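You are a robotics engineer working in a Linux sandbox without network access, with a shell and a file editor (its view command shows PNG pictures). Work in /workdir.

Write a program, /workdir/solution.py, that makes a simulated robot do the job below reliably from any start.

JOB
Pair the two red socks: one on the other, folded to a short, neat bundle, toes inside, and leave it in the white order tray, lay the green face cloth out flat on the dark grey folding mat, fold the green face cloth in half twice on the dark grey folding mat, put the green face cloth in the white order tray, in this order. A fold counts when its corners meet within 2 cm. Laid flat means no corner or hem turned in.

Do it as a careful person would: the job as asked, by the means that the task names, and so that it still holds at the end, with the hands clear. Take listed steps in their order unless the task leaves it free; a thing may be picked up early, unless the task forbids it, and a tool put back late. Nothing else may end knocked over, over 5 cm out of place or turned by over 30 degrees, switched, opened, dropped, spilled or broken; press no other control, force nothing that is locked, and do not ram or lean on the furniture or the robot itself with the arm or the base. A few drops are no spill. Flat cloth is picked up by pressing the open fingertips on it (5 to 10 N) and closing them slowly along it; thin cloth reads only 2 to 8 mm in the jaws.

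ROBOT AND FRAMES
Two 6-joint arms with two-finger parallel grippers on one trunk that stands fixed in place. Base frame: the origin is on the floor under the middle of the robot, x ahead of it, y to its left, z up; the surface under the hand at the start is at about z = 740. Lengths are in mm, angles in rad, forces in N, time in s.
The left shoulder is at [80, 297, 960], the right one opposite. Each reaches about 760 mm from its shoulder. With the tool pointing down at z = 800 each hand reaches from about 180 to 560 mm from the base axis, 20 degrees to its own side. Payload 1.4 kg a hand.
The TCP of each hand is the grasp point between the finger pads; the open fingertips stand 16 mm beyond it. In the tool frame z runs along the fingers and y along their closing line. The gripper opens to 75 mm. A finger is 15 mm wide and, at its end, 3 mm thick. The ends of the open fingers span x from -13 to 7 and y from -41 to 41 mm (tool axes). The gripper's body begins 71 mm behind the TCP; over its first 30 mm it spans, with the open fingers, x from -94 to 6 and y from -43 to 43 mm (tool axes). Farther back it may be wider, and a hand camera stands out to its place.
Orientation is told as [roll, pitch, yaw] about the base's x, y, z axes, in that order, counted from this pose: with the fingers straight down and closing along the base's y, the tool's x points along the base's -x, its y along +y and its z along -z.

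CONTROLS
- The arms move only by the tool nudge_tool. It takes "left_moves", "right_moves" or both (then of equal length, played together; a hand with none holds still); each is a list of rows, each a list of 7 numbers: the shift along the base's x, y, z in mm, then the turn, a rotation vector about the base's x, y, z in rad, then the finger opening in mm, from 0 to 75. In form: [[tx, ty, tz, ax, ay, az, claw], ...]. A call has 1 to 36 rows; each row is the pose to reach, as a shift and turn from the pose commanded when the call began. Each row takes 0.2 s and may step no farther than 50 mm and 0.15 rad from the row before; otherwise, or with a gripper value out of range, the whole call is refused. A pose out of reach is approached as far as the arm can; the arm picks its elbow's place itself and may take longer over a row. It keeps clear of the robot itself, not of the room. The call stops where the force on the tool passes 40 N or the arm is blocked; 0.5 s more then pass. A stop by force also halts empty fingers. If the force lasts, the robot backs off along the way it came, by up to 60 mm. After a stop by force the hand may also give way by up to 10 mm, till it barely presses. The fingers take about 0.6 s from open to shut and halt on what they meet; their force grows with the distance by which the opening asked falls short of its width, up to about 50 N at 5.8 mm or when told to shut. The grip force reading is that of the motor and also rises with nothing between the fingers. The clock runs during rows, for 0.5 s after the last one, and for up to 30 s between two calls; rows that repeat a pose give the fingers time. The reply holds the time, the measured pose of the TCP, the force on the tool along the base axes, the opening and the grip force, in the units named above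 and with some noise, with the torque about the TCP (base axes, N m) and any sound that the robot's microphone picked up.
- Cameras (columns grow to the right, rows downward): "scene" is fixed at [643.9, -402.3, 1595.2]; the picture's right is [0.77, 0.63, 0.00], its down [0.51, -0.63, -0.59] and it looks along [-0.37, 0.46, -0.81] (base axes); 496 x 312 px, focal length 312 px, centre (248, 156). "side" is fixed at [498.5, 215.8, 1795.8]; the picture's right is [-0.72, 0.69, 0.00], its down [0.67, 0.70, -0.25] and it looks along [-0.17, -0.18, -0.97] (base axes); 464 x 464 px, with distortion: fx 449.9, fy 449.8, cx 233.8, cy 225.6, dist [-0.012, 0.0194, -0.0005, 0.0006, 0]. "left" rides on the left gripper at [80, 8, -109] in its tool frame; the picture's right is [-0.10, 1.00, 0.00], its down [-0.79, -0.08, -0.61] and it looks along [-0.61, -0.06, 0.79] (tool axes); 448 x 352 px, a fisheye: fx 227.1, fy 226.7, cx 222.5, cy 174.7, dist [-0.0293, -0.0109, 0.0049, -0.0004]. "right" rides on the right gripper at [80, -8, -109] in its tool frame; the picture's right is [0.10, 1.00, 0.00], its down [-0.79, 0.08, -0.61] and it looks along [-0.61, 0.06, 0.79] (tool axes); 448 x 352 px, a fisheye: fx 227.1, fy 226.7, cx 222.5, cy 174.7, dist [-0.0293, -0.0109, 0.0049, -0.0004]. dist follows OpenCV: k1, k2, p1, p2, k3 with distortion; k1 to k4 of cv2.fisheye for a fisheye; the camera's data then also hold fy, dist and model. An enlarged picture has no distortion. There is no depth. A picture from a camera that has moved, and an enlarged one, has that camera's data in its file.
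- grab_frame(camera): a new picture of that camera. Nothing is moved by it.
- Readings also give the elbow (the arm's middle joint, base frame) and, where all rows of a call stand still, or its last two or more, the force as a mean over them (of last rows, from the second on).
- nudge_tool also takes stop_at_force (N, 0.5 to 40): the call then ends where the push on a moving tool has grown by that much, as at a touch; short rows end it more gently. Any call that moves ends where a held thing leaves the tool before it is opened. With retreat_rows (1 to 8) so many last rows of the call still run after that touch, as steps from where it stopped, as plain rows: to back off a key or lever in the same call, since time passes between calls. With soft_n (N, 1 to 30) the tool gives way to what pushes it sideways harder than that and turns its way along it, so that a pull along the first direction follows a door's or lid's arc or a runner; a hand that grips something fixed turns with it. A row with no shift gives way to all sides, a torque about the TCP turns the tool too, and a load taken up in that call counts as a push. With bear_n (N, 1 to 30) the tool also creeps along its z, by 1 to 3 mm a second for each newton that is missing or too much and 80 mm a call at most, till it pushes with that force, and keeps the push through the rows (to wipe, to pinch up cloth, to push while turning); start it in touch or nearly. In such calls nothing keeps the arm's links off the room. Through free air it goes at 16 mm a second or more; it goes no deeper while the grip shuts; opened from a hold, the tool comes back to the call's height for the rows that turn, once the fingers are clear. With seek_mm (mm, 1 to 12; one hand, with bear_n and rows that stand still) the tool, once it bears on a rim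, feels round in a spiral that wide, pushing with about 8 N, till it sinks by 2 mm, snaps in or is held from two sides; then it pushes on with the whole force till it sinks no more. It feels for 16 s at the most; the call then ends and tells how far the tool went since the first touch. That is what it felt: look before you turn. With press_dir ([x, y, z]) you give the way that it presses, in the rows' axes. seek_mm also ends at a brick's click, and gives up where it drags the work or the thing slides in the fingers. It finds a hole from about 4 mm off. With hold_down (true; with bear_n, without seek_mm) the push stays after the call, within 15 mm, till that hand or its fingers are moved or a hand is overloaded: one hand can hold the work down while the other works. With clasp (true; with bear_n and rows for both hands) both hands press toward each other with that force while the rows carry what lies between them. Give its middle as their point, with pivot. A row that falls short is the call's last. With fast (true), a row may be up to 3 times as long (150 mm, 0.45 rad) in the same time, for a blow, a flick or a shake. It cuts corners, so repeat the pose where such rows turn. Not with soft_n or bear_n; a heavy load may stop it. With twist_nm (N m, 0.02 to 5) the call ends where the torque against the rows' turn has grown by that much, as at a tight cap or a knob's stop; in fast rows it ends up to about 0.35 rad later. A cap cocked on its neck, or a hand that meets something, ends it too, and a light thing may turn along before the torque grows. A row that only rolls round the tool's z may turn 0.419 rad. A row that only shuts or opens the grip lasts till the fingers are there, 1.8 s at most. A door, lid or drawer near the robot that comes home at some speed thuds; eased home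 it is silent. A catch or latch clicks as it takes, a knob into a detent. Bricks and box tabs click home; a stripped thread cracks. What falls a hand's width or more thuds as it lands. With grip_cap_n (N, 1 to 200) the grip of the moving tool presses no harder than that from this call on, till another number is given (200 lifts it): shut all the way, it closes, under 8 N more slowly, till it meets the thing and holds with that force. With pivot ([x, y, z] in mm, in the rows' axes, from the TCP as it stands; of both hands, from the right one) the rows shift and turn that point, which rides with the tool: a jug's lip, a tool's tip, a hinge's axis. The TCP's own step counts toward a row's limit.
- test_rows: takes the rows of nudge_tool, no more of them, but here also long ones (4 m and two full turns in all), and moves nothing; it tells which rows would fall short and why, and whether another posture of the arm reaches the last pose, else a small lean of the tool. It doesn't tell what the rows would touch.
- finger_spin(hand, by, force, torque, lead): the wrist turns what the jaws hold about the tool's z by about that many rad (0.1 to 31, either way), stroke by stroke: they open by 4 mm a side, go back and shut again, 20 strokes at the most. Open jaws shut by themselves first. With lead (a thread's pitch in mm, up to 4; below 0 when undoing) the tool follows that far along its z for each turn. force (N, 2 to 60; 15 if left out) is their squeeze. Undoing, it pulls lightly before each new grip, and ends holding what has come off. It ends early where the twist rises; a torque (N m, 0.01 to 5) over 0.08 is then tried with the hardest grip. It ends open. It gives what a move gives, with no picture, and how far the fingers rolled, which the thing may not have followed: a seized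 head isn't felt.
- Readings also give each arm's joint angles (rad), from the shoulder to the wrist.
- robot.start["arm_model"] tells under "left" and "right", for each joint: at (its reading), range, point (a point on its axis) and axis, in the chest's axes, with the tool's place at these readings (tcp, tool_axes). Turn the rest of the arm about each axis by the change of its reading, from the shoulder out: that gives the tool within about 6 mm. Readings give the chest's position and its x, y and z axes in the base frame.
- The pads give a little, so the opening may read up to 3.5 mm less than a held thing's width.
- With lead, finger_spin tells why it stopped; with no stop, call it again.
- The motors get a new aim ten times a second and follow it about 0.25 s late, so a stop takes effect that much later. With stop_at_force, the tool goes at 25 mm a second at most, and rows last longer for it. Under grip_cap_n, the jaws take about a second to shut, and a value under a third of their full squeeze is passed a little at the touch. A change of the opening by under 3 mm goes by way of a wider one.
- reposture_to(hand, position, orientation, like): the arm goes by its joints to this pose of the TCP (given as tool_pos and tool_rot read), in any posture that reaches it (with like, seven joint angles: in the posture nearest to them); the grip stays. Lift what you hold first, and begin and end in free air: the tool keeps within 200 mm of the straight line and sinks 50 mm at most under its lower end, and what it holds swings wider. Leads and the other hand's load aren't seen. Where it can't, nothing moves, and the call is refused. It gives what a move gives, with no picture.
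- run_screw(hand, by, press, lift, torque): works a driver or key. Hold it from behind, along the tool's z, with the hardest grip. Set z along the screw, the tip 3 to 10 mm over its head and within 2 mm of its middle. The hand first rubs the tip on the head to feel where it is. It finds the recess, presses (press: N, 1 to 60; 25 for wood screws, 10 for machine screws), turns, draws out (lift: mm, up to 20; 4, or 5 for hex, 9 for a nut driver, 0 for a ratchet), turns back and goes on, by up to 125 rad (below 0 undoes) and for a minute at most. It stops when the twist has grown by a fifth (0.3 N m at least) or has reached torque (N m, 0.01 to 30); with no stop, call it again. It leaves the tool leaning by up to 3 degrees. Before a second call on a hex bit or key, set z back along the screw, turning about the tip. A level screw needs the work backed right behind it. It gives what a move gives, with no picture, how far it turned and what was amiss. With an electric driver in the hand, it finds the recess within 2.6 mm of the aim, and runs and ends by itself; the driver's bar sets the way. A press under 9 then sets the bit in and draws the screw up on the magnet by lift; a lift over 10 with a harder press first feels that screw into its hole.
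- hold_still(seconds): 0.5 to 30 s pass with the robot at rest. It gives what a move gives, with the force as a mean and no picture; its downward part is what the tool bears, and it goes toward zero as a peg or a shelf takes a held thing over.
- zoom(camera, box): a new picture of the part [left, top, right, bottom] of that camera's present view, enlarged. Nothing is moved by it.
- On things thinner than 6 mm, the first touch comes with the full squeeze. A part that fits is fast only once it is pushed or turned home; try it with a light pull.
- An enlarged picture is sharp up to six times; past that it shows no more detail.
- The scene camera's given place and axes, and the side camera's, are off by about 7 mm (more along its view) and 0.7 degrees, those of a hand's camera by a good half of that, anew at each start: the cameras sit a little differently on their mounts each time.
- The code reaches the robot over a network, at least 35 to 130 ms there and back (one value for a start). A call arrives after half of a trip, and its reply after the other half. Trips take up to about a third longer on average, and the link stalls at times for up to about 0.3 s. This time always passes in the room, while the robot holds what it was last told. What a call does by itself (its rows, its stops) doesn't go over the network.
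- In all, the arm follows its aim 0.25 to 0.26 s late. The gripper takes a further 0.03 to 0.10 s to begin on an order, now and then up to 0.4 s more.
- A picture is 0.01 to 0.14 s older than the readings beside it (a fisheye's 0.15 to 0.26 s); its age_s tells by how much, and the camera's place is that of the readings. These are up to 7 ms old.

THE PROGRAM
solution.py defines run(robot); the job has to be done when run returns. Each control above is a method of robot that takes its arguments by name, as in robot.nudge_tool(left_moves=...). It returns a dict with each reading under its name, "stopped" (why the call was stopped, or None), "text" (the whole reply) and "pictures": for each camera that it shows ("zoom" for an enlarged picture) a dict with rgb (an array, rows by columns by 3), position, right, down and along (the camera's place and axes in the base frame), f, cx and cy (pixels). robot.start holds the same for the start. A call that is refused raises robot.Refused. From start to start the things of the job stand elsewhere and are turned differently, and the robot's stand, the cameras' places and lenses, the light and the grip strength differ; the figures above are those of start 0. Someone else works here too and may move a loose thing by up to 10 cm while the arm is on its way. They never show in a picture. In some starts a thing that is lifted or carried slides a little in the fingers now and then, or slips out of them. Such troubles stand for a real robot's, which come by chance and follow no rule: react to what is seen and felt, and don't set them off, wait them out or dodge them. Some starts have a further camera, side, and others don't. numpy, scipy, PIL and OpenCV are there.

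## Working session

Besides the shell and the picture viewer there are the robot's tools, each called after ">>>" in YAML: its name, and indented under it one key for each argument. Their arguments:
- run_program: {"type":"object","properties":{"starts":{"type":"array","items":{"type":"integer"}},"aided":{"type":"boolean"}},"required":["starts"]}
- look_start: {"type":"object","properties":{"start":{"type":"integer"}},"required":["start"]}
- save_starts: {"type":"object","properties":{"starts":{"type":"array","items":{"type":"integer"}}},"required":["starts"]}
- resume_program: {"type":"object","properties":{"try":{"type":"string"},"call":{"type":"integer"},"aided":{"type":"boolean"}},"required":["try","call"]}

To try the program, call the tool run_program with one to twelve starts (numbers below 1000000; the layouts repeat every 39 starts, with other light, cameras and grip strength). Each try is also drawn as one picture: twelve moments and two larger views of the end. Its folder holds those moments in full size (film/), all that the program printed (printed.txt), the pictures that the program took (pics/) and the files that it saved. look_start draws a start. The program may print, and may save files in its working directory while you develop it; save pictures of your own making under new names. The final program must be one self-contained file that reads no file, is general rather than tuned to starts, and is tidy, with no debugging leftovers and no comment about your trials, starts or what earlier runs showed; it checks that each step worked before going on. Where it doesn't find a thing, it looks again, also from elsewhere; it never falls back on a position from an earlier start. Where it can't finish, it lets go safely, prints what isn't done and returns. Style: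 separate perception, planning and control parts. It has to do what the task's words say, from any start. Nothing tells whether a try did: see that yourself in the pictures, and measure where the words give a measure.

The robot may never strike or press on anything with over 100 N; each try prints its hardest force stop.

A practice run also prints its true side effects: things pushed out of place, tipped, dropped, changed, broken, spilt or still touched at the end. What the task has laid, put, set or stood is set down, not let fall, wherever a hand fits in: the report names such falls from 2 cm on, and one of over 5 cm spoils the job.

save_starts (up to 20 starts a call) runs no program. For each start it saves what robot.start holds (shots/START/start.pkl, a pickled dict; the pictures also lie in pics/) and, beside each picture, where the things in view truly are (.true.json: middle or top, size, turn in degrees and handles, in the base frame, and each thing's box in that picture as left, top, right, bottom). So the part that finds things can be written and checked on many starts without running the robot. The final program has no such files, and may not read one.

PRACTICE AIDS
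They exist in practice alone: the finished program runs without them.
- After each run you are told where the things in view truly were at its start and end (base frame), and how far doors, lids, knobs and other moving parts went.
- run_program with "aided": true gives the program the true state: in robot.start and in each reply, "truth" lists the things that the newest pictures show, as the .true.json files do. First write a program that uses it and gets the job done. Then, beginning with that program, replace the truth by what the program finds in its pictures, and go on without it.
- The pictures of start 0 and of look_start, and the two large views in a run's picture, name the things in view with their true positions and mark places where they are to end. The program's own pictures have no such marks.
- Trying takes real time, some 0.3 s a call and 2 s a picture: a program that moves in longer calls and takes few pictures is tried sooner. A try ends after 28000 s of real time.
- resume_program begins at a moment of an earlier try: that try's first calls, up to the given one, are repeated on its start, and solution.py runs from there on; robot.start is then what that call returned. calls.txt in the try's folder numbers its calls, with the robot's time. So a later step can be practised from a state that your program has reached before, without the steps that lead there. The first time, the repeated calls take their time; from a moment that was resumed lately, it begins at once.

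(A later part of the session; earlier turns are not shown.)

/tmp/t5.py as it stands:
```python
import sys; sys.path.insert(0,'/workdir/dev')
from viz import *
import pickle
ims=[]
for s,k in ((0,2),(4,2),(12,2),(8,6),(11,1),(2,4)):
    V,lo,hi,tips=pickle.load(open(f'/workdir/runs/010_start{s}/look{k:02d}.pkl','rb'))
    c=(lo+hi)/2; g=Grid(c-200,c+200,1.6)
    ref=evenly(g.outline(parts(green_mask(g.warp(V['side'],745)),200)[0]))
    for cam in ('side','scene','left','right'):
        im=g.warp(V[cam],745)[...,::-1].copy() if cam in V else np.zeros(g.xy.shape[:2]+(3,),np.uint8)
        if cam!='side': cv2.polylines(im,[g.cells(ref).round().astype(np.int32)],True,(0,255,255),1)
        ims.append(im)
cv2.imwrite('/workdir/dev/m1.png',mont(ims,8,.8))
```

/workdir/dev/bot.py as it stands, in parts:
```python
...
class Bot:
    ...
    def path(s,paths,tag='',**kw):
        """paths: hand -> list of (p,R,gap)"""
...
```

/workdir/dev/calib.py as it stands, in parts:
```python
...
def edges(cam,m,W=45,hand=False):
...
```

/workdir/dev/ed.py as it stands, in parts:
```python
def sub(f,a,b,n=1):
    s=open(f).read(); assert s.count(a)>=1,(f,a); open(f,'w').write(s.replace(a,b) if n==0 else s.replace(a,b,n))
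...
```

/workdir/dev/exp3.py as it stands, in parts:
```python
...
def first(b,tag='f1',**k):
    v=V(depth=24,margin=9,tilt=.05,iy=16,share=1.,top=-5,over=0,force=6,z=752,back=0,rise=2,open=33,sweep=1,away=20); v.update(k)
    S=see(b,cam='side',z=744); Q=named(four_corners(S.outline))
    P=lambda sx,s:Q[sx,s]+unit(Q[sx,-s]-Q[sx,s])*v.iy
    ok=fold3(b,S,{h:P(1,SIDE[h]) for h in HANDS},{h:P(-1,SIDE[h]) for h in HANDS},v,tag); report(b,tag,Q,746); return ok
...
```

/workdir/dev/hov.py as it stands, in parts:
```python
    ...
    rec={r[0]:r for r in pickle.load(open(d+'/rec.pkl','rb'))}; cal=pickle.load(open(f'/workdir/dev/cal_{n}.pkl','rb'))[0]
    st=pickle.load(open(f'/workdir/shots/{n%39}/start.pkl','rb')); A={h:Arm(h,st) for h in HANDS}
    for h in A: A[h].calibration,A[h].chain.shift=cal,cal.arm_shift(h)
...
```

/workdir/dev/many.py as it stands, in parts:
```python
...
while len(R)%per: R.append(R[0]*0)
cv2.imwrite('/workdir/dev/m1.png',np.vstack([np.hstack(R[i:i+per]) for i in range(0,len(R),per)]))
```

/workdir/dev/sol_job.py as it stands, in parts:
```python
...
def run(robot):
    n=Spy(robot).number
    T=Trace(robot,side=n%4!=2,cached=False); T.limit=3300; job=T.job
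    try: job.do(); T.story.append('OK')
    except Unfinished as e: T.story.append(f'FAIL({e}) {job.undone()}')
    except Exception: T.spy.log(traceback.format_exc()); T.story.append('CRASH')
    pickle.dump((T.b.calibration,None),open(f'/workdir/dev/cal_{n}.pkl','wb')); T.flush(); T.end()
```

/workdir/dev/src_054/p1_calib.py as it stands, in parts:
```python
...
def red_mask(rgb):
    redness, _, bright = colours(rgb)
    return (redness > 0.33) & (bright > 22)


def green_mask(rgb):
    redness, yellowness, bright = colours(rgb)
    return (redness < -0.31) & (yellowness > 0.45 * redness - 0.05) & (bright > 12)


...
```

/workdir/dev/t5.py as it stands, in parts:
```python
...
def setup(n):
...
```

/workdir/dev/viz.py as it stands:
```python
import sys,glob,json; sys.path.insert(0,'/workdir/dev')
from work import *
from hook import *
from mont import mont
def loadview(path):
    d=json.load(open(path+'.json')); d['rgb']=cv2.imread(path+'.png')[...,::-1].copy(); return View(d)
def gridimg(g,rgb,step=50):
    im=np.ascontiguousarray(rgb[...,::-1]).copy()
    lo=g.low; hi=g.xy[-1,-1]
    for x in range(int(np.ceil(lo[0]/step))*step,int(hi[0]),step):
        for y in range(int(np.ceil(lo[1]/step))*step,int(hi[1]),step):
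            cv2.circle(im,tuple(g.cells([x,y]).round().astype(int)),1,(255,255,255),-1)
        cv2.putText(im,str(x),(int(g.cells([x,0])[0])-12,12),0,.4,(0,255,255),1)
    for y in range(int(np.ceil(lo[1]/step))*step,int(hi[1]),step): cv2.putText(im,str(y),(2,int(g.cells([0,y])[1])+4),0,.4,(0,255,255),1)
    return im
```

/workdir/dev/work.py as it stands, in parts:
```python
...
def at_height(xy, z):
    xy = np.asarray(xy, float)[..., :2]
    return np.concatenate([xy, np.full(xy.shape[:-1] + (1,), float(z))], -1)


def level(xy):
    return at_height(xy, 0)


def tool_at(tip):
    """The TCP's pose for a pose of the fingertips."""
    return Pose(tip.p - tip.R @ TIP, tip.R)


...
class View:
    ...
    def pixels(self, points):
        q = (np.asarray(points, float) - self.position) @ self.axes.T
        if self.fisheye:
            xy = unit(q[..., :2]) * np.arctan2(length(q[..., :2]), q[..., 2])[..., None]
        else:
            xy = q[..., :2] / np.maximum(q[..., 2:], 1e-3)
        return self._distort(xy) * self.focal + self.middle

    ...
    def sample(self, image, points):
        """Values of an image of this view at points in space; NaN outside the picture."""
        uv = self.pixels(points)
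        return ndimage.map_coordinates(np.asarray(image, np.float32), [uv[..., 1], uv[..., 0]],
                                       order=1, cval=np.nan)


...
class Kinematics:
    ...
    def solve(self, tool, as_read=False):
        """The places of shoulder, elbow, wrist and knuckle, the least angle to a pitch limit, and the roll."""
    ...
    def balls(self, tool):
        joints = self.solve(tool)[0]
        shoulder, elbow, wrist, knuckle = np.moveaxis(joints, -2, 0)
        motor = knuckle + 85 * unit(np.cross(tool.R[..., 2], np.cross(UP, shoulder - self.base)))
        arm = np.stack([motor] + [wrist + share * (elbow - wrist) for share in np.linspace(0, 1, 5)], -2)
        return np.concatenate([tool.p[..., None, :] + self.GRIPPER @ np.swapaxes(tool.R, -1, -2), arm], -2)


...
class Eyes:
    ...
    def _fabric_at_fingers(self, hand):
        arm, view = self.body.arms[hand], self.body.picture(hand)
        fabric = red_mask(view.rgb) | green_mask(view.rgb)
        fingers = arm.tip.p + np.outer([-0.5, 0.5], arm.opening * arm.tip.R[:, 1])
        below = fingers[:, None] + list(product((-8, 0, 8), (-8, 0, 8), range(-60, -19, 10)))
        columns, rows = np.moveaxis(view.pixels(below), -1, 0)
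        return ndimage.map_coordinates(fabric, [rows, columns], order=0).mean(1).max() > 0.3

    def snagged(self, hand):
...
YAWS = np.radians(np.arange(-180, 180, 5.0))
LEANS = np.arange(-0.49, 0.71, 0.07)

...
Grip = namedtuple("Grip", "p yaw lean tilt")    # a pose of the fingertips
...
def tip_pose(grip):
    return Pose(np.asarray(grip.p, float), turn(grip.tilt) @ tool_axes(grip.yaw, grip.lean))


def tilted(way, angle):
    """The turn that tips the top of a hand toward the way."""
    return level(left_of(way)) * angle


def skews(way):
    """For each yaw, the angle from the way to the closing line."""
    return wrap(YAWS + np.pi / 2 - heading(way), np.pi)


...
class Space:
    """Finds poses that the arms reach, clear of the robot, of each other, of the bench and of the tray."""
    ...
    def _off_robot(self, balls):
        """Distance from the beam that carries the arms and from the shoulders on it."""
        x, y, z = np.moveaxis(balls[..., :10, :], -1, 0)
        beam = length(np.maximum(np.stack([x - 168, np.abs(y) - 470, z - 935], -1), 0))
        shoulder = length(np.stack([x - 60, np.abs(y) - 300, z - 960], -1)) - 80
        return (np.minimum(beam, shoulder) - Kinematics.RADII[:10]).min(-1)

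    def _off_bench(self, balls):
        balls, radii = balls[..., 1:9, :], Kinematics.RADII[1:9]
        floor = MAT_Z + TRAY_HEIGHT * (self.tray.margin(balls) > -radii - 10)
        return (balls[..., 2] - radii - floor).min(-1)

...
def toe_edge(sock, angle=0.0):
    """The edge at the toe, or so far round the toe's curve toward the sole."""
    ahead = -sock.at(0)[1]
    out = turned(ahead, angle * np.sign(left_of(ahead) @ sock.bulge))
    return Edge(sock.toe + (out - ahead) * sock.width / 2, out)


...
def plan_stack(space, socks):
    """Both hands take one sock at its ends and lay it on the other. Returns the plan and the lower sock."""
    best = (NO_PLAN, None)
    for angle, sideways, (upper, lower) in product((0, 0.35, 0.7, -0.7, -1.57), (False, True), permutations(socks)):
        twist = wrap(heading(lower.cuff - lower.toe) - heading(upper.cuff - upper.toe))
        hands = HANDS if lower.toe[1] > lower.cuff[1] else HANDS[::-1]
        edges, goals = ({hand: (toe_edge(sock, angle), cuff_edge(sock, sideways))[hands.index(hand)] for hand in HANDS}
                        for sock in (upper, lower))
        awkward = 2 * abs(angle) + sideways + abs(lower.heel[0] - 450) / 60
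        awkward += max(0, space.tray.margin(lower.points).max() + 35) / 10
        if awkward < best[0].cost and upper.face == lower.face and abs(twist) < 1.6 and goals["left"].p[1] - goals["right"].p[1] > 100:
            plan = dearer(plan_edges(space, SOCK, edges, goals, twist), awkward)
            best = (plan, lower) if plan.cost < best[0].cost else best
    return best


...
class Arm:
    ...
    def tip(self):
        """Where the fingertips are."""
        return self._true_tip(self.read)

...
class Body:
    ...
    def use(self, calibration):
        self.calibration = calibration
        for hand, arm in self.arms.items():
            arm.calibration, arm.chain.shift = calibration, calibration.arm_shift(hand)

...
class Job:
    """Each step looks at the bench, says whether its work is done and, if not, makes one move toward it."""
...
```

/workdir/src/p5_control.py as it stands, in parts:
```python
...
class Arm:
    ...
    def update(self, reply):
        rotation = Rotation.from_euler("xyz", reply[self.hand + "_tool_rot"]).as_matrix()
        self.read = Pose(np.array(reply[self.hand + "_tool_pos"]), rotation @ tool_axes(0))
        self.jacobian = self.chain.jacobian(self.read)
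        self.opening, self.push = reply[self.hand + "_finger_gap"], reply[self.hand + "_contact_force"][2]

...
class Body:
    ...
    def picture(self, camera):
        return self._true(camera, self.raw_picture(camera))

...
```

```bash
cd /workdir; ls runs | tail -30; grep -h STORY runs/054*/log.txt; grep -h STORY runs/053*/log.txt
```

```text
047_start1011
048_start1011
049_start1011
050_start1011
051_start1011
052_start1011
053_start1095
053_start1096
053_start1098
053_start1101
053_start1107
053_start1112
053_start1116
053_start1120
053_start1121
053_start1124
053_start1129
053_start1130
054_start1172
054_start1175
054_start1178
054_start1180
054_start1182
054_start1184
054_start1186
054_start1188
054_start1191
054_start1193
054_start1196
054_start1203
STORY 753s stack toe cuff stow drag lay_out !left hand out of reach,  lay_out !left hand out of reach,  lay_out lay_out f1 !stopped in row 2 (left h f1 f2 !not in the spread spread spread spread spread lay_out lay_out FAIL(time) ['lay the face cloth out flat', 'fold the face cloth in half twice', 'put the face cloth in the tray']
STORY 684s stack toe cuff stow drag lay_out lay_out !stopped in row 2 (left h lay_out f1 spread spread spread spread !stopped in row 27 (right spread spread spread spread FAIL(time) ['lay the face cloth out flat', 'fold the face cloth in half twice', 'put the face cloth in the tray']
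STORY 546s stack toe cuff stow drag lay_out lay_out lay_out lay_out f1 !stopped in row 2 (left h f1 f2 draw_in OK
STORY 425s stack toe cuff stow drag lay_out lay_out f1 f2 draw_in OK
STORY 622s stack toe cuff stow drag lay_out f1 !not in the lay_out drag !not where  drag drag !not where  drag drag !not where  drag drag !not where  drag drag !not where  drag drag !not where  drag drag !not where  drag drag !not where  drag FAIL(time) ['lay the face cloth out flat', 'fold the face cloth in half twice', 'put the face cloth in the tray']
STORY 505s stack toe cuff stow spread spread spread spread spread spread spread spread spread FAIL(time) ['pair the socks, fold them and leave them in the tray', 'lay the face cloth out flat', 'fold the face cloth in half twice', 'put the face cloth in the tray']
STORY 452s stack !stopped in row 2 (left h stack toe cuff stow drag lay_out lay_out f1 f2 draw_in OK
STORY 620s stack toe cuff stow drag lay_out lay_out f1 f2 spread !stopped in row 4 (right  spread spread spread lay_out lay_out FAIL(time) ['lay the face cloth out flat', 'fold the face cloth in half twice', 'put the face cloth in the tray']
STORY 586s stack !not in the stack !stopped in row 6 (right  spread spread !stopped in row 20 (left  spread !stopped in row 8 (right  spread !right hand out of reach, spread !stopped in row 7 (right  spread !stopped in row 7 (right  spread !right hand out of reach, spread spread !stopped in row 16 (right spread !stopped in row 5 (right  spread !stopped in row 6 (right  spread !stopped in row 4 (right  spread spread spread !stopped in row 6 (right  spread spread !stopped in row 5 (right  FAIL(time) ['pair the socks, fold them and leave them in the tray', 'lay the face cloth out flat', 'fold the face cloth in half twice', 'put the face cloth in the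 tray']
STORY 373s stack toe cuff stow drag lay_out f1 f2 draw_in OK
STORY 389s stack toe cuff stow drag lay_out f1 f2 draw_in OK
STORY 388s stack toe cuff stow drag lay_out f1 f2 draw_in OK
STORY 632s stack !stopped in row 5 (right  stack toe !not in the spread spread spread spread spread !stopped in row 9 (left h spread spread spread !left hand out of reach,  spread !left hand out of reach,  spread !left hand out of reach,  spread !left hand out of reach,  spread !left hand out of reach,  spread !left hand out of reach,  spread !left hand out of reach,  spread !left hand out of reach,  spread !left hand out of reach,  spread !left hand out of reach,  spread !left hand out of reach,  spread !left hand out of reach,  spread !left hand out of reach,  spread !left hand out of reach,  FAIL(a step did not work in 24 moves) ['pair the socks, fold them and leave them in the tray', 'lay the face cloth out flat', 'fold the face cloth in half twice', 'put the face cloth in the tray']
STORY 419s stack toe cuff stow drag lay_out lay_out f1 f2 draw_in OK
STORY 481s stack toe cuff stow drag !not where  drag !stopped in row 3 (left h drag !stopped in row 8 (left h drag lay_out lay_out f1 f2 draw_in OK
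STORY 440s stack toe cuff stow drag lay_out lay_out f1 f2 draw_in OK
STORY 849s stack toe cuff stow spread spread toe cuff spread spread spread spread spread stack toe cuff stow drag lay_out !not in the lay_out f1 f2 draw_in FAIL(time) ['put the face cloth in the tray']
STORY 417s stack toe cuff stow drag lay_out lay_out f1 f2 draw_in OK
STORY 674s stack toe cuff stow drag lay_out f1 f2 !not in the spread spread lay_out lay_out lay_out f1 !stopped in row 2 (right  f1 f2 draw_in OK
STORY 818s stack toe cuff stow drag !stopped in row 8 (left h drag lay_out lay_out f1 f2 spread spread spread spread spread spread lay_out lay_out f1 f2 !not in the f2 draw_in OK
STORY 628s stack toe cuff stow drag lay_out lay_out lay_out lay_out lay_out lay_out lay_out f1 f2 draw_in OK
STORY 429s stack !not in the stack toe cuff stow drag lay_out lay_out f1 f2 draw_in OK
STORY 377s stack toe cuff stow drag lay_out f1 f2 draw_in OK
STORY 383s stack toe cuff stow drag lay_out f1 f2 draw_in OK
```

```bash
cd /workdir; mkdir -p /tmp/old; cat dev/src_054/p*.py > /tmp/old/workold.py; cat > /tmp/t2.py <<'EOF'
import sys; sys.path.insert(0,'/workdir/dev'); sys.path.insert(0,'/tmp/old')
from t5 import *
import workold as O
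np.set_printoptions(precision=1,suppress=True)
for n in (0,3,7,20,21,32,38,14):
    sp,mat,tray,S,socks=setup(n)
    so=O.Space(sp.chains); so.tray=tray
    P,low=O.plan_stack(so,socks)
    print(n,mat.centre,'toe',socks[0].toe,socks[1].toe,f'OLD {P.cost:.1f}',*([f'{h[0]}{P.first[h].p[:2]} y{np.degrees(P.first[h].yaw):.0f} l{np.degrees(P.first[h].lean):.0f} out{P.edges[h].out}' for h in P.first] if P.first else []))
    ch=sp.chains['right']
    for angle in (0,0.35,0.7,1.0,1.3,1.57):
        e=toe_edge(socks[0],angle); best=(-99,)
        for tilt in (0.1,0):
          best=(-99,)
          for yaw in YAWS[np.abs(skews(e.out))<0.6]:
            for lean in np.arange(-0.77,0.3,0.07):
                p=at_height(e.p-20*e.out,742); tool=tool_at(tip_pose(Grip(p,yaw,lean,tilted(e.out,tilt))))
                _,sl,roll=ch.solve(tool); b=ch.balls(tool); r=min(sp._off_robot(b),sp._off_robot(b+level(e.out)*14.5))
                if sl>0.13 and abs(roll)<ch.most_roll-0.25 and sp._off_bench(b)>14 and r>best[0]: best=(round(r),round(np.degrees(yaw)),round(np.degrees(lean)),round(sl,2),round(np.degrees(skews(e.out)[YAWS==yaw][0])))
          print('   ',angle,tilt,best,end='')
        print()
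EOF
python /tmp/t2.py 2>&1 | sed 's/np.float64//g' | head -70
```

```text
0 [350. 130.] toe [209.2  44.6] [340.2  10.3] OLD 2.2 l[312.6 254.6] y-85 l0 out[-1.  0.] r[226.4  54.9] y-50 l-24 out[-0.9 -0.5]
    0 0.1 (24, -25, -36, (0.82), 34)    0 0 (29, -55, -32, (1.0), 4)
    0.35 0.1 (36, -5, -36, (0.44), 34)    0.35 0 (35, -50, -32, (1.08), -11)
    0.7 0.1 (49, 10, -36, (0.15), 29)    0.7 0 (44, -50, -32, (1.09), -31)
    1.0 0.1 (51, 15, -32, (0.15), 17)    1.0 0 (52, -35, -32, (0.86), -33)
    1.3 0.1 (61, 0, -32, (0.3), -15)    1.3 0 (56, 5, -32, (0.14), -10)
    1.57 0.1 (57, 0, -28, (0.34), -31)    1.57 0 (60, 0, -32, (0.2), -31)
3 [350.  80.] toe [187.5 -21.8] [337.2 -43. ] OLD 1.7 l[320.1 197.8] y0 l4 out[0. 1.] r[207.5 -14.7] y-40 l-28 out[-0.6 -0.8]
    0 0.1 (3, -25, -36, (0.94), 34)    0 0 (7, -60, -32, (0.66), -1)
    0.35 0.1 (13, -5, -36, (0.62), 34)    0.35 0 (13, -50, -32, (0.81), -11)
    0.7 0.1 (27, 10, -36, (0.42), 29)    0.7 0 (21, -40, -32, (0.97), -21)
    1.0 0.1 (39, 25, -36, (0.25), 27)    1.0 0 (29, -35, -32, (0.97), -33)
    1.3 0.1 (38, 45, -32, (0.21), 29)    1.3 0 (33, 40, -32, (0.13), 24)
    1.57 0.1 (45, 40, -32, (0.17), 9)    1.57 0 (36, 0, -32, (0.46), -31)
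7 [350.  80.] toe [211.1   2.3] [344.  -27.5] OLD 1.7 l[321.2 216.4] y20 l28 out[-0.  1.] r[227.8  13.3] y-50 l-24 out[-0.8 -0.6]
    0 0.1 (27, -25, -36, (0.84), 31)    0 0 (31, -60, -32, (0.81), -4)
    0.35 0.1 (38, -10, -36, (0.58), 26)    0.35 0 (37, -55, -32, (0.89), -19)
    0.7 0.1 (51, 15, -36, (0.22), 31)    0.7 0 (45, -40, -32, (0.98), -24)
    1.0 0.1 (53, -10, -32, (0.57), -11)    1.0 0 (53, -30, -32, (0.8), -31)
    1.3 0.1 (61, 20, -32, (0.17), 2)    1.3 0 (56, 15, -32, (0.15), -3)
    1.57 0.1 (59, 30, -28, (0.15), -4)    1.57 0 (59, 10, -32, (0.19), -24)
20 [350. -70.] toe [316.1  36.5] [ 351.9 -192.2] OLD inf
    0 0.1 (140, -30, -36, (0.36), -29)    0 0 (130, -35, -32, (0.59), -34)
    0.35 0.1 (147, -50, -36, (0.73), -29)    0.35 0 (135, -55, -32, (0.97), -34)
    0.7 0.1 (149, -50, -32, (0.71), -9)    0.7 0 (138, -50, -32, (0.86), -9)
    1.0 0.1 (154, -45, -32, (0.59), 13)    1.0 0 (141, -60, -32, (1.05), -2)
    1.3 0.1 (151, -55, -28, (0.79), 21)    1.3 0 (142, -60, -32, (1.04), 16)
    1.57 0.1 (150, -60, -28, (0.9), 31)    1.57 0 (142, -60, -32, (1.04), 31)
21 [350. -70.] toe [ 183.3 -175.8] [ 335.1 -195.6] OLD 1.8 l[314.   49.7] y0 l4 out[-0.  1.] r[ 203.3 -168.5] y-50 l-28 out[-0.6 -0.8]
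    0 0.1 (-1, -25, -36, (0.83), 33)    0 0 (3, -60, -32, (0.51), -2)
    0.35 0.1 (10, -10, -36, (0.75), 28)    0.35 0 (9, -50, -32, (0.63), -12)
    0.7 0.1 (23, 15, -36, (0.6), 33)    0.7 0 (18, -50, -32, (0.65), -32)
    1.0 0.1 (36, 25, -36, (0.55), 25)    1.0 0 (25, 30, -32, (0.56), 30)
    1.3 0.1 (42, 45, -36, (0.51), 28)    1.3 0 (30, 45, -32, (0.54), 28)
    1.57 0.1 (42, 45, -32, (0.55), 13)    1.57 0 (33, 60, -32, (0.56), 28)
32 [350.  80.] toe [182.9 -14.3] [332.2 -34.3] OLD 2.9 l[303.2 198.1] y-90 l0 out[-1.  0.] r[202.5  -6.6] y-55 l-28 out[-0.6 -0.8]
    0 0.1 (-2, -25, -36, (0.95), 33)    0 0 (3, -60, -32, (0.66), -2)
    0.35 0.1 (9, -10, -36, (0.7), 28)    0.35 0 (9, -60, -32, (0.67), -22)
    0.7 0.1 (22, 10, -36, (0.42), 28)    0.7 0 (16, -50, -32, (0.82), -32)
    1.0 0.1 (33, 25, -36, (0.24), 26)    1.0 0 (23, 30, -32, (0.19), 31)
    1.3 0.1 (32, 40, -32, (0.21), 23)    1.3 0 (27, -15, -32, (0.67), -32)
    1.57 0.1 (38, 45, -32, (0.14), 13)    1.57 0 (30, 35, -32, (0.13), 3)
38 [350. 130.] toe [198.1  38. ] [351.2  20.2] OLD 2.3 l[316.6 266.1] y-90 l0 out[-1.  0.] r[214.8  49. ] y-50 l-28 out[-0.8 -0.5]
    0 0.1 (13, -25, -36, (0.86), 32)    0 0 (17, -40, -32, (1.04), 17)
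    0.35 0.1 (25, -10, -36, (0.58), 27)    0.35 0 (24, -50, -32, (1.01), -13)
    0.7 0.1 (39, 10, -36, (0.22), 27)    0.7 0 (33, -50, -32, (1.02), -33)
    1.0 0.1 (41, -10, -32, (0.57), -11)    1.0 0 (41, -30, -32, (0.81), -31)
    1.3 0.1 (49, 15, -32, (0.15), -3)    1.3 0 (44, 10, -32, (0.13), -8)
    1.57 0.1 (46, 20, -28, (0.14), -13)    1.57 0 (48, 0, -32, (0.27), -33)
14 [400. 130.] toe [235.5  34.9] [389.3  14.1] OLD 2.6 l[355.9 264. ] y-90 l4 out[-1.  0.] r[252.5  45.5] y-50 l-12 out[-0.8 -0.5]
    0 0.1 (51, -25, -36, (0.73), 33)    0 0 (55, -60, -32, (1.0), -2)
    0.35 0.1 (62, -5, -36, (0.35), 33)    0.35 0 (62, -60, -32, (1.0), -22)
    0.7 0.1 (65, -30, -32, (0.82), -12)    0.7 0 (70, -40, -32, (0.88), -22)
    1.0 0.1 (78, -15, -32, (0.51), -14)    1.0 0 (78, -15, -32, (0.41), -14)
    1.3 0.1 (76, -15, -28, (0.53), -31)    1.3 0 (82, -5, -32, (0.22), -21)
    1.57 0.1 (83, 0, -28, (0.24), -32)    1.57 0 (74, 0, -28, (0.21), -32)
```

```bash
cd /workdir; cat dev/hook.py; cat dev/ed.py; ls runs/054_start1182 | head -80 | tr '\n' ' '; ls runs/054_start1182/pics | tail -8; cat runs/054_start1182/pics/231_left.json; sed -n '1,120p' src/p0_head.py
```

```text
"""development harness: logs every call, keeps the truth"""
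import sys,os,pickle,time,json
import numpy as np, cv2
np.set_printoptions(precision=1,suppress=True,linewidth=200)
class Spy:
    def __init__(s,robot):
        s.r=robot; s.start=robot.start; s.Refused=robot.Refused; s.n=0; s.truth=robot.start.get('truth'); s.f=open('log.txt','w'); s.rec=[]; s.t0=time.time(); s.clock=0; s.body=None; s.quiet=False
        s.number=int(os.getcwd().split('start')[-1].split('_')[0])
    def log(s,*a): print(*a,file=s.f,flush=True)
    def __getattr__(s,name):
        def call(**kw):
            r=getattr(s.r,name)(**kw); s.n+=1
            if r.get('truth'): s.truth=r['truth']
            s.clock=r.get('clock',s.clock)
            if name in('nudge_tool','hold_still'):
                s.rec.append((s.n,name,kw,{k:v for k,v in r.items() if k not in('pictures','truth','text')}))
                t=f"#{s.n} [{s.clock:.0f}|{time.time()-s.t0:.0f}] {name[:5]} {({k:v for k,v in kw.items() if 'moves' not in k and k!='press_dir'}) or ''}"
                for h in('left','right'):
                    if h+'_moves' in kw:
                        p=r[h+'_tool_pos']
                        if s.body:
                            s.body.arms[h].update(r); p=s.body.arms[h].tip.p
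                        t+=f" {h[0].upper()}{len(kw[h+'_moves'])} {np.array(p)} Fz={r[h+'_contact_force'][2]} g={r[h+'_finger_gap']}/{r[h+'_gripper_force']:.0f}"
                if r['stopped']: t+=' STOP '+r['stopped'][:90]
                for k in r:
                    if 'reach' in k or 'sound' in k or 'clear' in k: t+=f' !{k[:24]}: {str(r[k])[-90:]}'
                s.log(t)
            return r
        return call
    def things(s,name): return [t for t in (s.truth or []) if t['name']==name]
    def save(s): pickle.dump(s.rec,open('rec.pkl','wb'))
def saveimg(name,rgb): cv2.imwrite(name+'.png',np.ascontiguousarray(rgb[...,::-1]))
def begin(robot,fresh=False):
    import work as W
    spy=Spy(robot); b=W.Body(spy); spy.body=b
    f=f'/workdir/dev/cal_{spy.number}.pkl'
    if fresh or not os.path.exists(f):
        shots=W.calibrate(b); pickle.dump((b.calibration,shots),open(f,'wb'))
    else: b.use(pickle.load(open(f,'rb'))[0])
    return spy,b
def resume(robot):
    import work as W
    spy=Spy(robot); st=pickle.load(open(f'/workdir/shots/{spy.number}/start.pkl','rb'))
    spy.start=st; b=W.Body(spy); spy.body=b; b.use(pickle.load(open(f'/workdir/dev/cal_{spy.number}.pkl','rb'))[0])
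    b.wait(0.5)
    for a in b.arms.values(): a.command=a.read; a.gap=a.opening if a.opening>20 else 0
    return spy,b
def snap(b,name,centre,rad=150,h=60,cams=('scene','side')):
    import work as W
    c=np.array(centre[:2],float); ims=[]
    for cam in cams:
        if cam in W.HANDS: ims.append(b.raw_picture(cam).rgb)
        elif cam in b.plain: ims.append(b.close_up(cam,W.box_points(c-rad,c+rad,h)).rgb)
    b.robot.k=getattr(b.robot,'__dict__').get('k',0)+1
    for cam,im in zip(cams,ims): saveimg(f's{b.robot.k:02d}_{name}_{cam}',im)
def sub(f,a,b,n=1):
    s=open(f).read(); assert s.count(a)>=1,(f,a); open(f,'w').write(s.replace(a,b) if n==0 else s.replace(a,b,n))
def between(f,a,b,new):
    s=open(f).read(); i=s.index(a); j=s.index(b,i) if b else len(s); open(f,'w').write(s[:i]+new+s[j:])
H,K,S,L,Y,P,C,J=('/workdir/src/'+n+'.py' for n in 'p0_head p1_calib p2_socks p3_cloth p3_eyes p4_plan p5_control p6_job'.split())
above02.pkl above03.pkl above04.pkl above05.pkl above08.pkl above09.pkl calls.txt film film.png log.txt look01.pkl look02.pkl look03.pkl look04.pkl look05.pkl look06.pkl look07.pkl look08.pkl look09.pkl look10.pkl look11.pkl look12.pkl look13.pkl look14.pkl look15.pkl look16.pkl look17.pkl look18.pkl look19.pkl look20.pkl look21.pkl look22.pkl look23.pkl look24.pkl look25.pkl pics printed.txt rec.pkl s01_stack.png s02_toe.png s03_cuff.png s04_stow.png s04x_hang.png s05_end.png s06_drag.png s07_lay_out.png s08_f1.png s09_lay_out.png s10_drag.png s11_drag.png s12_drag.png s13_drag.png s14_drag.png s15_drag.png s16_drag.png s17_drag.png s18_drag.png s19_drag.png s20_drag.png s21_drag.png s22_drag.png s23_drag.png s24_drag.png s25_drag.png solution.py 407_zoom.json
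407_zoom.png
408_zoom.json
408_zoom.png
410_left.json
410_left.png
421_scene.json
421_scene.png
{"position": [217.8, 401.2, 948.9], "right": [0.7361, 0.6764, 0.0263], "down": [0.5298, -0.5998, 0.5996], "along": [0.4213, -0.4274, -0.7999], "f": 227.1, "cx": 222.5, "cy": 174.7, "fy": 226.7, "dist": [-0.0293, -0.0109, 0.0049, -0.0004], "model": "fisheye", "age_s": 0.205}"""Pairs two socks, lays out and folds a face cloth, and puts both in the order tray.

Lengths are in mm and angles in rad, in the robot's base frame.
"""
from collections import namedtuple
from contextlib import suppress
from itertools import combinations, permutations, product

import cv2
import numpy as np
from scipy import ndimage, sparse
from scipy.optimize import least_squares
from scipy.sparse.csgraph import dijkstra
from scipy.spatial import cKDTree
from scipy.spatial.transform import Rotation

HANDS = ("left", "right")
SIDE = {"left": 1.0, "right": -1.0}
MAT_Z = 742.0                       # height of the work surface
MAT_SIZE = (390.0, 330.0)
TRAY_HEIGHT = 40.0
TRAY_SIZE = (340.0, 210.0)
TRAY_WALL = 6.0
CLOTH_SIDE = 278.0
SOCK_LENGTH = 308.0
SOCK_WIDTH = 62.0
THINNEST = 1.2                      # the jaws read more than this with any fabric in them
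TIP = np.array([3.0, 0.0, 16.0])    # middle between the fingertips, in the tool frame
UP = np.array([0.0, 0.0, 1.0])


class Unfinished(Exception):
    """A step of the job could not be done."""


class Setback(Exception):
    """A manoeuvre went wrong; it can be tried again after a new look."""


class OutOfReach(Setback):
    """An arm has fallen short of a pose."""


class Blocked(Setback):
    """A hand has met something hard."""


# ======================================================================================
# Geometry
# ======================================================================================

Pose = namedtuple("Pose", "p R")


def turn(vector):
    vector = np.asarray(vector, float)
    if vector.ndim == 1:
        return cv2.Rodrigues(vector)[0]
    return Rotation.from_rotvec(vector.reshape(-1, 3)).as_matrix().reshape(vector.shape + (3,))


def turn_vector(matrix):
    return Rotation.from_matrix(matrix).as_rotvec()


def length(v):
    return np.linalg.norm(v, axis=-1)


def dot(a, b):
    return (a * b).sum(-1)


def unit(v):
    return v / (np.linalg.norm(v, axis=-1, keepdims=True) + 1e-9)


def heading(v):
    return np.arctan2(v[..., 1], v[..., 0])


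def direction(angle):
    return np.stack([np.cos(angle), np.sin(angle)], -1)


def left_of(v):
    return np.stack([-v[..., 1], v[..., 0]], -1)


def turned(v, angle):
    return np.cos(angle) * v + np.sin(angle) * left_of(v)


def wrap(angle, period=2 * np.pi):
    return (angle + period / 2) % period - period / 2


def at_height(xy, z):
    xy = np.asarray(xy, float)[..., :2]
    return np.concatenate([xy, np.full(xy.shape[:-1] + (1,), float(z))], -1)


def level(xy):
    return at_height(xy, 0)


def tool_at(tip):
    """The TCP's pose for a pose of the fingertips."""
    return Pose(tip.p - tip.R @ TIP, tip.R)


def tool_axes(yaw, lean=0.0):
    """Tool turned by yaw about the vertical, its fingers leaning that way; the closing line is level."""
    return turn(np.multiply.outer(yaw, UP)) @ turn(np.multiply.outer(lean, [0, -1, 0])) @ np.diag([-1.0, 1.0, -1.0])


class Rect(namedtuple("Rect", "x y yaw long wide")):
    """A rectangle on the table."""

    @property
```

```bash
cd /workdir; cat src/p3_cloth.py src/p2_socks.py; sed -n '120,235p' src/p0_head.py
```

```text
# ======================================================================================
# Perception: the face cloth
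# ======================================================================================

Corner = namedtuple("Corner", "p inward angle score")


def evenly(outline, step=1.0):
    """A closed outline, smoothed a little and sampled at equal steps."""
    points = ndimage.gaussian_filter1d(outline, 1.2, axis=0, mode="wrap")
    points = np.vstack([points, points[:1]])
    along = np.r_[0, np.cumsum(length(np.diff(points, axis=0)))]
    return np.stack([np.interp(np.arange(0, along[-1], step), along, values) for values in points.T], -1)


def find_corners(outline):
    """The outline's outward bends, each scored by how much it looks like a corner of the cloth."""
    def bend(reach):
        return wrap(heading(np.roll(outline, -reach, 0) - outline) - heading(outline - np.roll(outline, reach, 0)))

    sharp = bend(8) + bend(18)
    corners = []
    for peak in np.nonzero((sharp == ndimage.maximum_filter1d(sharp, 25, mode="wrap")) & (sharp > 0.9))[0]:
        lines, runs = [], []
        for sign in (-1, 1):
            side = outline[(peak + sign * np.arange(4, 150)) % len(outline)]
            way = np.linalg.svd(side[:24] - side[:24].mean(0))[2][0]
            way = way * np.sign(way @ (side[23] - side[0]))
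            astray = np.abs((side - side[:24].mean(0)) @ left_of(way)) > 1.5 + 0.08 * np.arange(len(side))
            lines.append((side[:24].mean(0), way))
            runs.append(astray.argmax() if astray.any() else len(side))
        (a, way_a), (b, way_b) = lines
        angle = np.arccos(np.clip(way_a @ way_b, -1, 1))
        point, blunt = outline[peak], 10.0
        if 0.3 < angle < 2.6:
            crossing = a + way_a * np.linalg.solve(np.c_[way_a, -way_b], b - a)[0]
            blunt = length(crossing - point)
            point = crossing if blunt < 6 else point
        score = np.exp(-((angle - np.pi / 2) / 0.4) ** 2 - (max(blunt - 2.5, 0) / 3) ** 2)
        corners.append(Corner(point, unit(way_a + way_b), angle, score * np.prod(1 - np.exp(-np.array(runs) / 35))))
    return corners


class Sight:
    """One thing as a picture shows it, mapped onto the plane that it lies in."""

    def __init__(self, grid, top, mask, z, colour):
        self.grid, self.top, self.mask, self.z, self.colour = grid, top, ndimage.binary_fill_holes(mask), z, colour
        self.alike = (self.mask | colour(top)).astype(np.float32)
        self.outline = evenly(grid.outline(self.mask))
        self.points = grid.xy[self.mask]
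        self.centre = self.points.mean(0)
        self.area = len(self.points) * grid.cell ** 2

    def covers(self, xy):
        """Whether the thing, or another of its colour, covers the points."""
        columns, rows = np.moveaxis(self.grid.cells(xy), -1, 0)
        return ndimage.map_coordinates(self.alike, [rows, columns], order=1)

    def rim(self, way):
        """The point of the outline that lies the given way from the centre."""
        return self.outline[(unit(self.outline - self.centre) @ way).argmax()]

    def shade(self):
        """Brightness against its surroundings within the thing, as a log ratio; creases show dark."""
        inside = cv2.erode(self.mask.astype(np.uint8), np.ones((7, 7))).astype(np.float32)
        light = np.log(colours(self.top, 1.0)[2])
        around = cv2.GaussianBlur(light * inside, (0, 0), 14) / (cv2.GaussianBlur(inside, (0, 0), 14) + 1e-6)
        return (light - around) * inside


def four_corners(outline):
    """The four-sided figure that the outline's straight sides make, anticlockwise from the near right."""
    corners = Rect.around(outline).corners
    corners = np.roll(corners, -np.argmin(unit(corners - np.roll(corners, -1, 0))[:, 0]), 0)
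    for _ in range(2):
        ends = []
        for a, b in zip(corners, np.roll(corners, -1, 0)):
            way = unit(b - a)
            along, aside = (outline - a) @ way, (outline - a) @ left_of(way)
            side = (np.abs(aside) < 25) & (along > 15) & (along < length(b - a) - 15)
            if side.sum() < 10:
                return corners
            slope, offset = np.polyfit(along[side], aside[side], 1)
            ends.append((a + offset * left_of(way), way + slope * left_of(way)))
        corners = np.array([p + u * np.linalg.solve(np.c_[u, -v], q - p)[0]
                            for (p, u), (q, v) in zip(ends, ends[-1:] + ends[:-1])])
    return corners


def is_folded(sight, corners, folds, slack=0.0):
    """Whether the cloth lies smooth, in the shape that it has after so many true folds."""
    sides = length(corners - np.roll(corners, -1, 0))
    cut_off = cKDTree(sight.outline).query(corners)[0].max()
    if folds == 0:
        return sides.min() > 265 and np.ptp(sides) < 13 and cut_off < 10 and (sight.shade() < -0.08).sum() < 900
    deep, wide = sides[::2], sides[1::2]
    if folds == 1:
        return 128 < deep.min() and deep.max() < 146 and 265 < wide.min() and wide.max() < 303 and cut_off < 14
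    return 134 - slack < sides.min() and sides.max() < 165 and deep.max() < 152 + 1.6 * slack and cut_off < 15 + slack


def drift(view, sight, point, beyond=np.zeros(2), reach=27):
    """How far from the sight a hand's picture shows the thing around a point, and the share that still differs.

    If a way is given, only what lies that way beyond the point counts, and farther out.
    """
    radius = 85 + 20 * length(beyond)
    grid = Grid(point[:2] - radius, point[:2] + radius, 1.5)
    top = grid.warp(view, sight.z)
    seen = sight.colour(top)
    known = (length(grid.xy - point[:2]) < radius) & (view.pixels(at_height(grid.xy, sight.z))[..., 1] < 150)
    known &= (top.max(2) > 0) & ((grid.xy - point[:2]) @ beyond > -10)
    xy, seen = grid.xy[known], seen[known]

    def differs(shift):
        return np.abs(sight.covers(xy - shift) - seen).mean()

    best = np.zeros(2)
    for step in (reach / 3, reach / 9, reach / 27):
        best = min((best + step * np.array(s) for s in product(range(-2, 3), repeat=2)),
                   key=lambda shift: differs(shift) + 4e-5 * shift @ shift)
    return best, differs(best)


# ======================================================================================
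# Perception: socks
# ======================================================================================

class Sock(namedtuple("Sock", "toe heel cuff width points")):
    """A sock lying flat: its middle line from the toe by the heel to the cuff, and the points it covers."""

    @property
    def foot(self):
        return length(self.heel - self.toe)

    @property
    def size(self):
        return self.foot + length(self.cuff - self.heel)

    @property
    def face(self):
        """Which side is up: 1 if, from the toe to the cuff, the heel stands out to the right, else -1."""
        return 1 if left_of(self.cuff - self.toe) @ (self.heel - self.toe) < 0 else -1

    @property
    def bulge(self):
        """The way in which the heel stands out."""
        return -self.face * left_of(unit(self.cuff - self.toe))

    def at(self, s):
        """The point so far from the toe, and the way to the cuff there."""
        way = unit(self.heel - self.toe) if s < self.foot else unit(self.cuff - self.heel)
        return self.heel + (s - self.foot) * way, way


def read_sock(sight, cuffward=None):
    """Fits a bent middle line to a strip. Its cuff is the end that lies cuffward or, that unknown, the blunter one."""
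    points, cell = sight.grid.xy[::2, ::2][sight.mask[::2, ::2]], 2 * sight.grid.cell
    pairs = cKDTree(points).query_pairs(2.3 * cell, output_type="ndarray")
    graph = sparse.coo_matrix((length(points[pairs[:, 0]] - points[pairs[:, 1]]), pairs.T), (len(points),) * 2)
    far = dijkstra(graph, False, 0)
    for _ in range(2):
        near, far = far, dijkstra(graph, False, np.where(np.isfinite(far), far, 0).argmax())
    share = near / (near + far)
    ends = []
    for half in (share, 1 - share):
        outer, inner = (points[(half > low) & (half < low + 0.12)].mean(0) for low in (0.14, 0.28))
        way, limb = unit(outer - inner), points[half < 0.42]
        for _ in range(3):
            along, across = (limb - outer) @ way, (limb - outer) @ left_of(way)
            stations = along.max() - np.linspace(0.12, 0.34, 12) * far[np.isfinite(far)].max()
            slices = [across[np.abs(along - s) < 3] for s in stations]
            known = [(s, (c.min() + c.max()) / 2, np.ptp(c)) for s, c in zip(stations, slices) if len(c)]
            s, middle, width = np.transpose(known)
            slope, offset = np.polyfit(s, middle, 1)
            outer, way = outer + offset * left_of(way), unit(way + slope * left_of(way))
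        along = (limb - outer) @ way
        reach = np.percentile(along, 99.5)
        ends.append(((along > reach - 14).sum() if cuffward is None else way @ cuffward, outer + reach * way, way, np.median(width) + cell))
    (_, toe, toe_way, width), (_, cuff, cuff_way, _) = sorted(ends, key=lambda end: end[0])
    heel = points[np.abs(share - 0.5) < 0.03].mean(0)
    if abs(toe_way @ left_of(cuff_way)) > 0.3:
        crossing = toe + toe_way * np.linalg.solve(np.c_[toe_way, -cuff_way], cuff - toe)[0]
        heel = crossing if length(crossing - heel) < 45 else heel
    return Sock(toe, heel, cuff, width, points)


def unevenness(sight, sock):
    """How much the distance from the middle line to the outline varies, short of the ends."""
    stations = np.arange(0, sock.size, 2.0)
    distances, nearest = cKDTree([sock.at(s)[0] for s in stations]).query(sight.outline)
    flanks = np.abs(stations[nearest] - sock.size / 2) < sock.size / 2 - 35
    return distances[flanks].std() if flanks.any() else np.inf


def is_flat_sock(sight, sock):
    return (abs(sock.size / SOCK_LENGTH - 1) < 0.1 and 0.75 < sight.area / (SOCK_LENGTH * SOCK_WIDTH) < 1.15
            and unevenness(sight, sock) < 7)


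def is_pair(sight, pair, folds):
    """Whether one sock lies on the other all along: at full length or, after a fold, with the toes turned in."""
    shortest, longest, roughest = (0.9, 1.09, 6.5) if folds == 0 else (0.56, 0.75, 9)
    return (shortest < pair.size / SOCK_LENGTH < longest and sight.area < SOCK_WIDTH * (pair.size + 70)
            and unevenness(sight, pair) < roughest)


def is_bundle(sight):
    return Rect.around(sight.outline).long < 138 and sight.area < 0.57 * SOCK_LENGTH * SOCK_WIDTH
    @property
    def centre(self):
        return np.array([self.x, self.y])

    @property
    def axes(self):
        return np.array([direction(self.yaw), direction(self.yaw + np.pi / 2)])

    @property
    def corners(self):
        signs = np.array([[-1, -1], [1, -1], [1, 1], [-1, 1]])
        return self.centre + (signs * [self.long / 2, self.wide / 2]) @ self.axes

    def margin(self, points):
        """How far inside the rectangle the points lie."""
        local = (np.asarray(points)[..., :2] - self.centre) @ self.axes.T
        return (np.array([self.long, self.wide]) / 2 - np.abs(local)).min(-1)

    @staticmethod
    def around(points):
        (x, y), (a, b), degrees = cv2.minAreaRect(np.asarray(points, np.float32))
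        yaw = np.radians(degrees) + (np.pi / 2 if b > a else 0)
        return Rect(x, y, wrap(yaw, np.pi), max(a, b), min(a, b))


class View:
    """A picture with the camera that took it."""

    def __init__(self, picture):
        self.rgb = picture["rgb"]
        self.position = np.array(picture["position"], float)
        u, _, v = np.linalg.svd([picture["right"], picture["down"], picture["along"]])
        self.axes = u @ v
        self.focal = np.array([picture["f"], picture.get("fy", picture["f"])])
        self.middle = np.array([picture["cx"], picture["cy"]]) - 0.5
        self.dist = picture.get("dist")
        self.fisheye = picture.get("model") == "fisheye"

    def placed(self, position, axes):
        view = View.__new__(View)
        view.__dict__.update(self.__dict__, position=position, axes=axes)
        return view

    def _distort(self, xy):
        if self.dist is None:
            return xy
        r2 = (xy ** 2).sum(-1, keepdims=True)
        if self.fisheye:
            return xy * (1 + r2 * np.polyval(self.dist[::-1], r2))
        k1, k2, p1, p2, k3 = self.dist
        cross = 2 * xy[..., :1] * xy[..., 1:]
        return xy * (1 + r2 * (k1 + r2 * (k2 + r2 * k3))) + cross * [p1, p2] + (r2 + 2 * xy ** 2) * [p2, p1]

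    def pixels(self, points):
        q = (np.asarray(points, float) - self.position) @ self.axes.T
        if self.fisheye:
            xy = unit(q[..., :2]) * np.arctan2(length(q[..., :2]), q[..., 2])[..., None]
        else:
            xy = q[..., :2] / np.maximum(q[..., 2:], 1e-3)
        return self._distort(xy) * self.focal + self.middle

    def rays(self, pixels):
        seen = (np.asarray(pixels, float) - self.middle) / self.focal
        xy = seen
        for _ in range(0 if self.dist is None else 6):
            xy = xy + seen - self._distort(xy)
        if self.fisheye:
            angle = length(xy)[..., None]
            return np.concatenate([unit(xy) * np.sin(angle), np.cos(angle)], -1) @ self.axes
        return unit(np.concatenate([xy, np.ones_like(xy[..., :1])], -1)) @ self.axes

    def on_plane(self, pixels, z):
        rays = self.rays(pixels)
        return (self.position + rays * (z - self.position[2]) / rays[..., 2:])[..., :2]

    def sample(self, image, points):
        """Values of an image of this view at points in space; NaN outside the picture."""
        uv = self.pixels(points)
        return ndimage.map_coordinates(np.asarray(image, np.float32), [uv[..., 1], uv[..., 0]],
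                                       order=1, cval=np.nan)


class Grid:
    """A square-celled map of a part of the table; columns run along x and rows along y."""

    def __init__(self, low, high, cell):
        self.low, self.cell = np.asarray(low, float), cell
        self.xy = np.stack(np.meshgrid(np.arange(low[0], high[0], cell), np.arange(low[1], high[1], cell)), -1)

    def warp(self, view, z):
        uv = view.pixels(at_height(self.xy, z)).astype(np.float32)
        return cv2.remap(view.rgb, uv[..., 0], uv[..., 1], cv2.INTER_LINEAR)

    def place(self, cells):
        return self.low + np.asarray(cells, float) * self.cell

    def cells(self, xy):
        return (np.asarray(xy, float)[..., :2] - self.low) / self.cell

    def outline(self, mask):
        """The outer contour of a mask's largest part, anticlockwise."""
        contours, _ = cv2.findContours(mask.astype(np.uint8), cv2.RETR_EXTERNAL, cv2.CHAIN_APPROX_NONE)
        contour = max(contours, key=cv2.contourArea)
        return self.place(contour[::1 if cv2.contourArea(contour, True) > 0 else -1, 0])


class Kinematics:
    """An arm: a swing, three pitch joints, a sideways wrist joint and a roll. Poses may be stacked."""

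    # Balls that cover the fingers, the gripper and its camera (tool frame), then the wrist and the forearm.
    GRIPPER = np.array([[-6, 0, -20], [-22, 30, -92], [-22, -30, -92], [-74, 32, -92], [-74, -32, -92],
                        [-44, 0, -140], [35, 0, -125], [92, 0, -122]])
    RADII = np.array([24, 28, 28, 30, 30, 32, 14, 16, 36, 38, 40, 40, 40, 40])

    def __init__(self, model, chest):
        used = [i for i, axis in enumerate(model["axis"]) if length(np.array(axis)) > 0.5]
```

```bash
cd /workdir; python - <<'EOF'
import sys; sys.path.insert(0,'/workdir/dev')
from ed import *
sub(P,"LEANS = np.arange(-0.49, 0.71, 0.07)","LEANS = np.arange(-0.56, 0.71, 0.07)")
sub(P,"product((0, 0.35, 0.7, -0.7, -1.57), (False, True)","product((0, 0.35, 0.7, 1.0, -0.7, -1.57), (False, True)")
sub(Y,"fabric = red_mask(view.rgb) | green_mask(view.rgb)","fabric = red_mask(view.rgb) | green_mask(view.rgb)")
sub(Y,"""        columns, rows = np.moveaxis(view.pixels(below), -1, 0)
        return ndimage.map_coordinates(fabric, [rows, columns], order=0).mean(1).max() > 0.3
""","""        return (view.sample(fabric, below) > 0.5).mean(1).max() > 0.3
""")
EOF
bash dev/build.sh; grep -n "def red_mask" -A8 src/p1_calib.py; grep -n "def green_mask" -A8 src/p1_calib.py; cat > /tmp/t3.py <<'EOF'
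import sys; sys.path.insert(0,'/workdir/dev')
from t5 import *
from PIL import Image
class R:
    class Refused(Exception): pass
def load(f):
    d=json.load(open(f[:-4]+'.json')); d['rgb']=np.array(Image.open(f).convert('RGB')); return d
n=1182; r=R(); r.start=pickle.load(open(f'/workdir/shots/{n%39}/start.pkl','rb')); job=Job(r); b=job.body
b.use(pickle.load(open(f'/workdir/dev/cal_{n}.pkl','rb'))[0]); rec=pickle.load(open(f'/workdir/runs/054_start{n}/rec.pkl','rb'))
ims=[]
for f in sorted(glob.glob(f'/workdir/runs/054_start{n}/pics/*_left.png')):
    k=int(f.split('/')[-1][:3])
    if k<150 or k>330: continue
    rep=[x for x in rec if x[0]<=k][-1][3]
    for a in b.arms.values(): a.update(rep)
    r.grab_frame=lambda camera:{'pictures':{camera:load(f)}}
    arm=b.arms['left']; v=b.picture('left'); res=job.eyes._fabric_at_fingers('left')
    fingers = arm.tip.p + np.outer([-0.5, 0.5], arm.opening * arm.tip.R[:, 1])
    below = fingers[:, None] + list(product((-8, 0, 8), (-8, 0, 8), range(-60, -19, 10)))
    im=np.ascontiguousarray(v.rgb[...,::-1])
    for p in v.pixels(below).reshape(-1,2): cv2.circle(im,(int(p[0]),int(p[1])),0,(0,0,255),-1)
    cv2.putText(im,f'{k} {res}',(5,20),0,.7,(255,255,255),2); ims.append(im); print(k,res,arm.tip.p,arm.opening)
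ims=ims[:9]; ims+=[ims[0]*0]*(9-len(ims))
cv2.imwrite('/workdir/dev/m1.png',np.vstack([np.hstack(ims[i:i+3]) for i in (0,3,6)]))
EOF
python /tmp/t3.py
```

```text
14:def red_mask(rgb):
15-    redness, _, bright = colours(rgb)
16-    return (redness > 0.33) & (bright > 22)
17-
18-
19-def green_mask(rgb):
20-    redness, yellowness, bright = colours(rgb)
21-    return (redness < -0.31) & (yellowness > 0.45 * redness - 0.05) & (bright > 12)
22-
19:def green_mask(rgb):
20-    redness, yellowness, bright = colours(rgb)
21-    return (redness < -0.31) & (yellowness > 0.45 * redness - 0.05) & (bright > 12)
22-
23-
24-def parts(mask, least):
25-    """Connected parts of a mask with at least so many cells, largest first."""
26-    count, labels, stats, _ = cv2.connectedComponentsWithStats(mask.astype(np.uint8), connectivity=4)
27-    order = sorted(range(1, count), key=lambda i: -stats[i, cv2.CC_STAT_AREA])
152 False [259. 493. 940.] 39.8
178 False [264. 497. 943.] 39.9
182 True [325. 217. 771.] 33.4
202 False [272. 349. 819.] 32.8
206 False [260. 501. 941.] 39.9
231 False [260. 499. 941.] 40.0
239 True [250. 337. 735.] 3.5
256 False [256. 500. 940.] 39.7
264 True [254. 364. 739.] 2.3
281 False [259. 497. 939.] 39.9
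289 True [252. 344. 762.] 2.1
306 False [273. 404. 821.] 33.6
314 False [487.  50. 764.] 2.4
330 True [268. 327. 819.] 32.7
```

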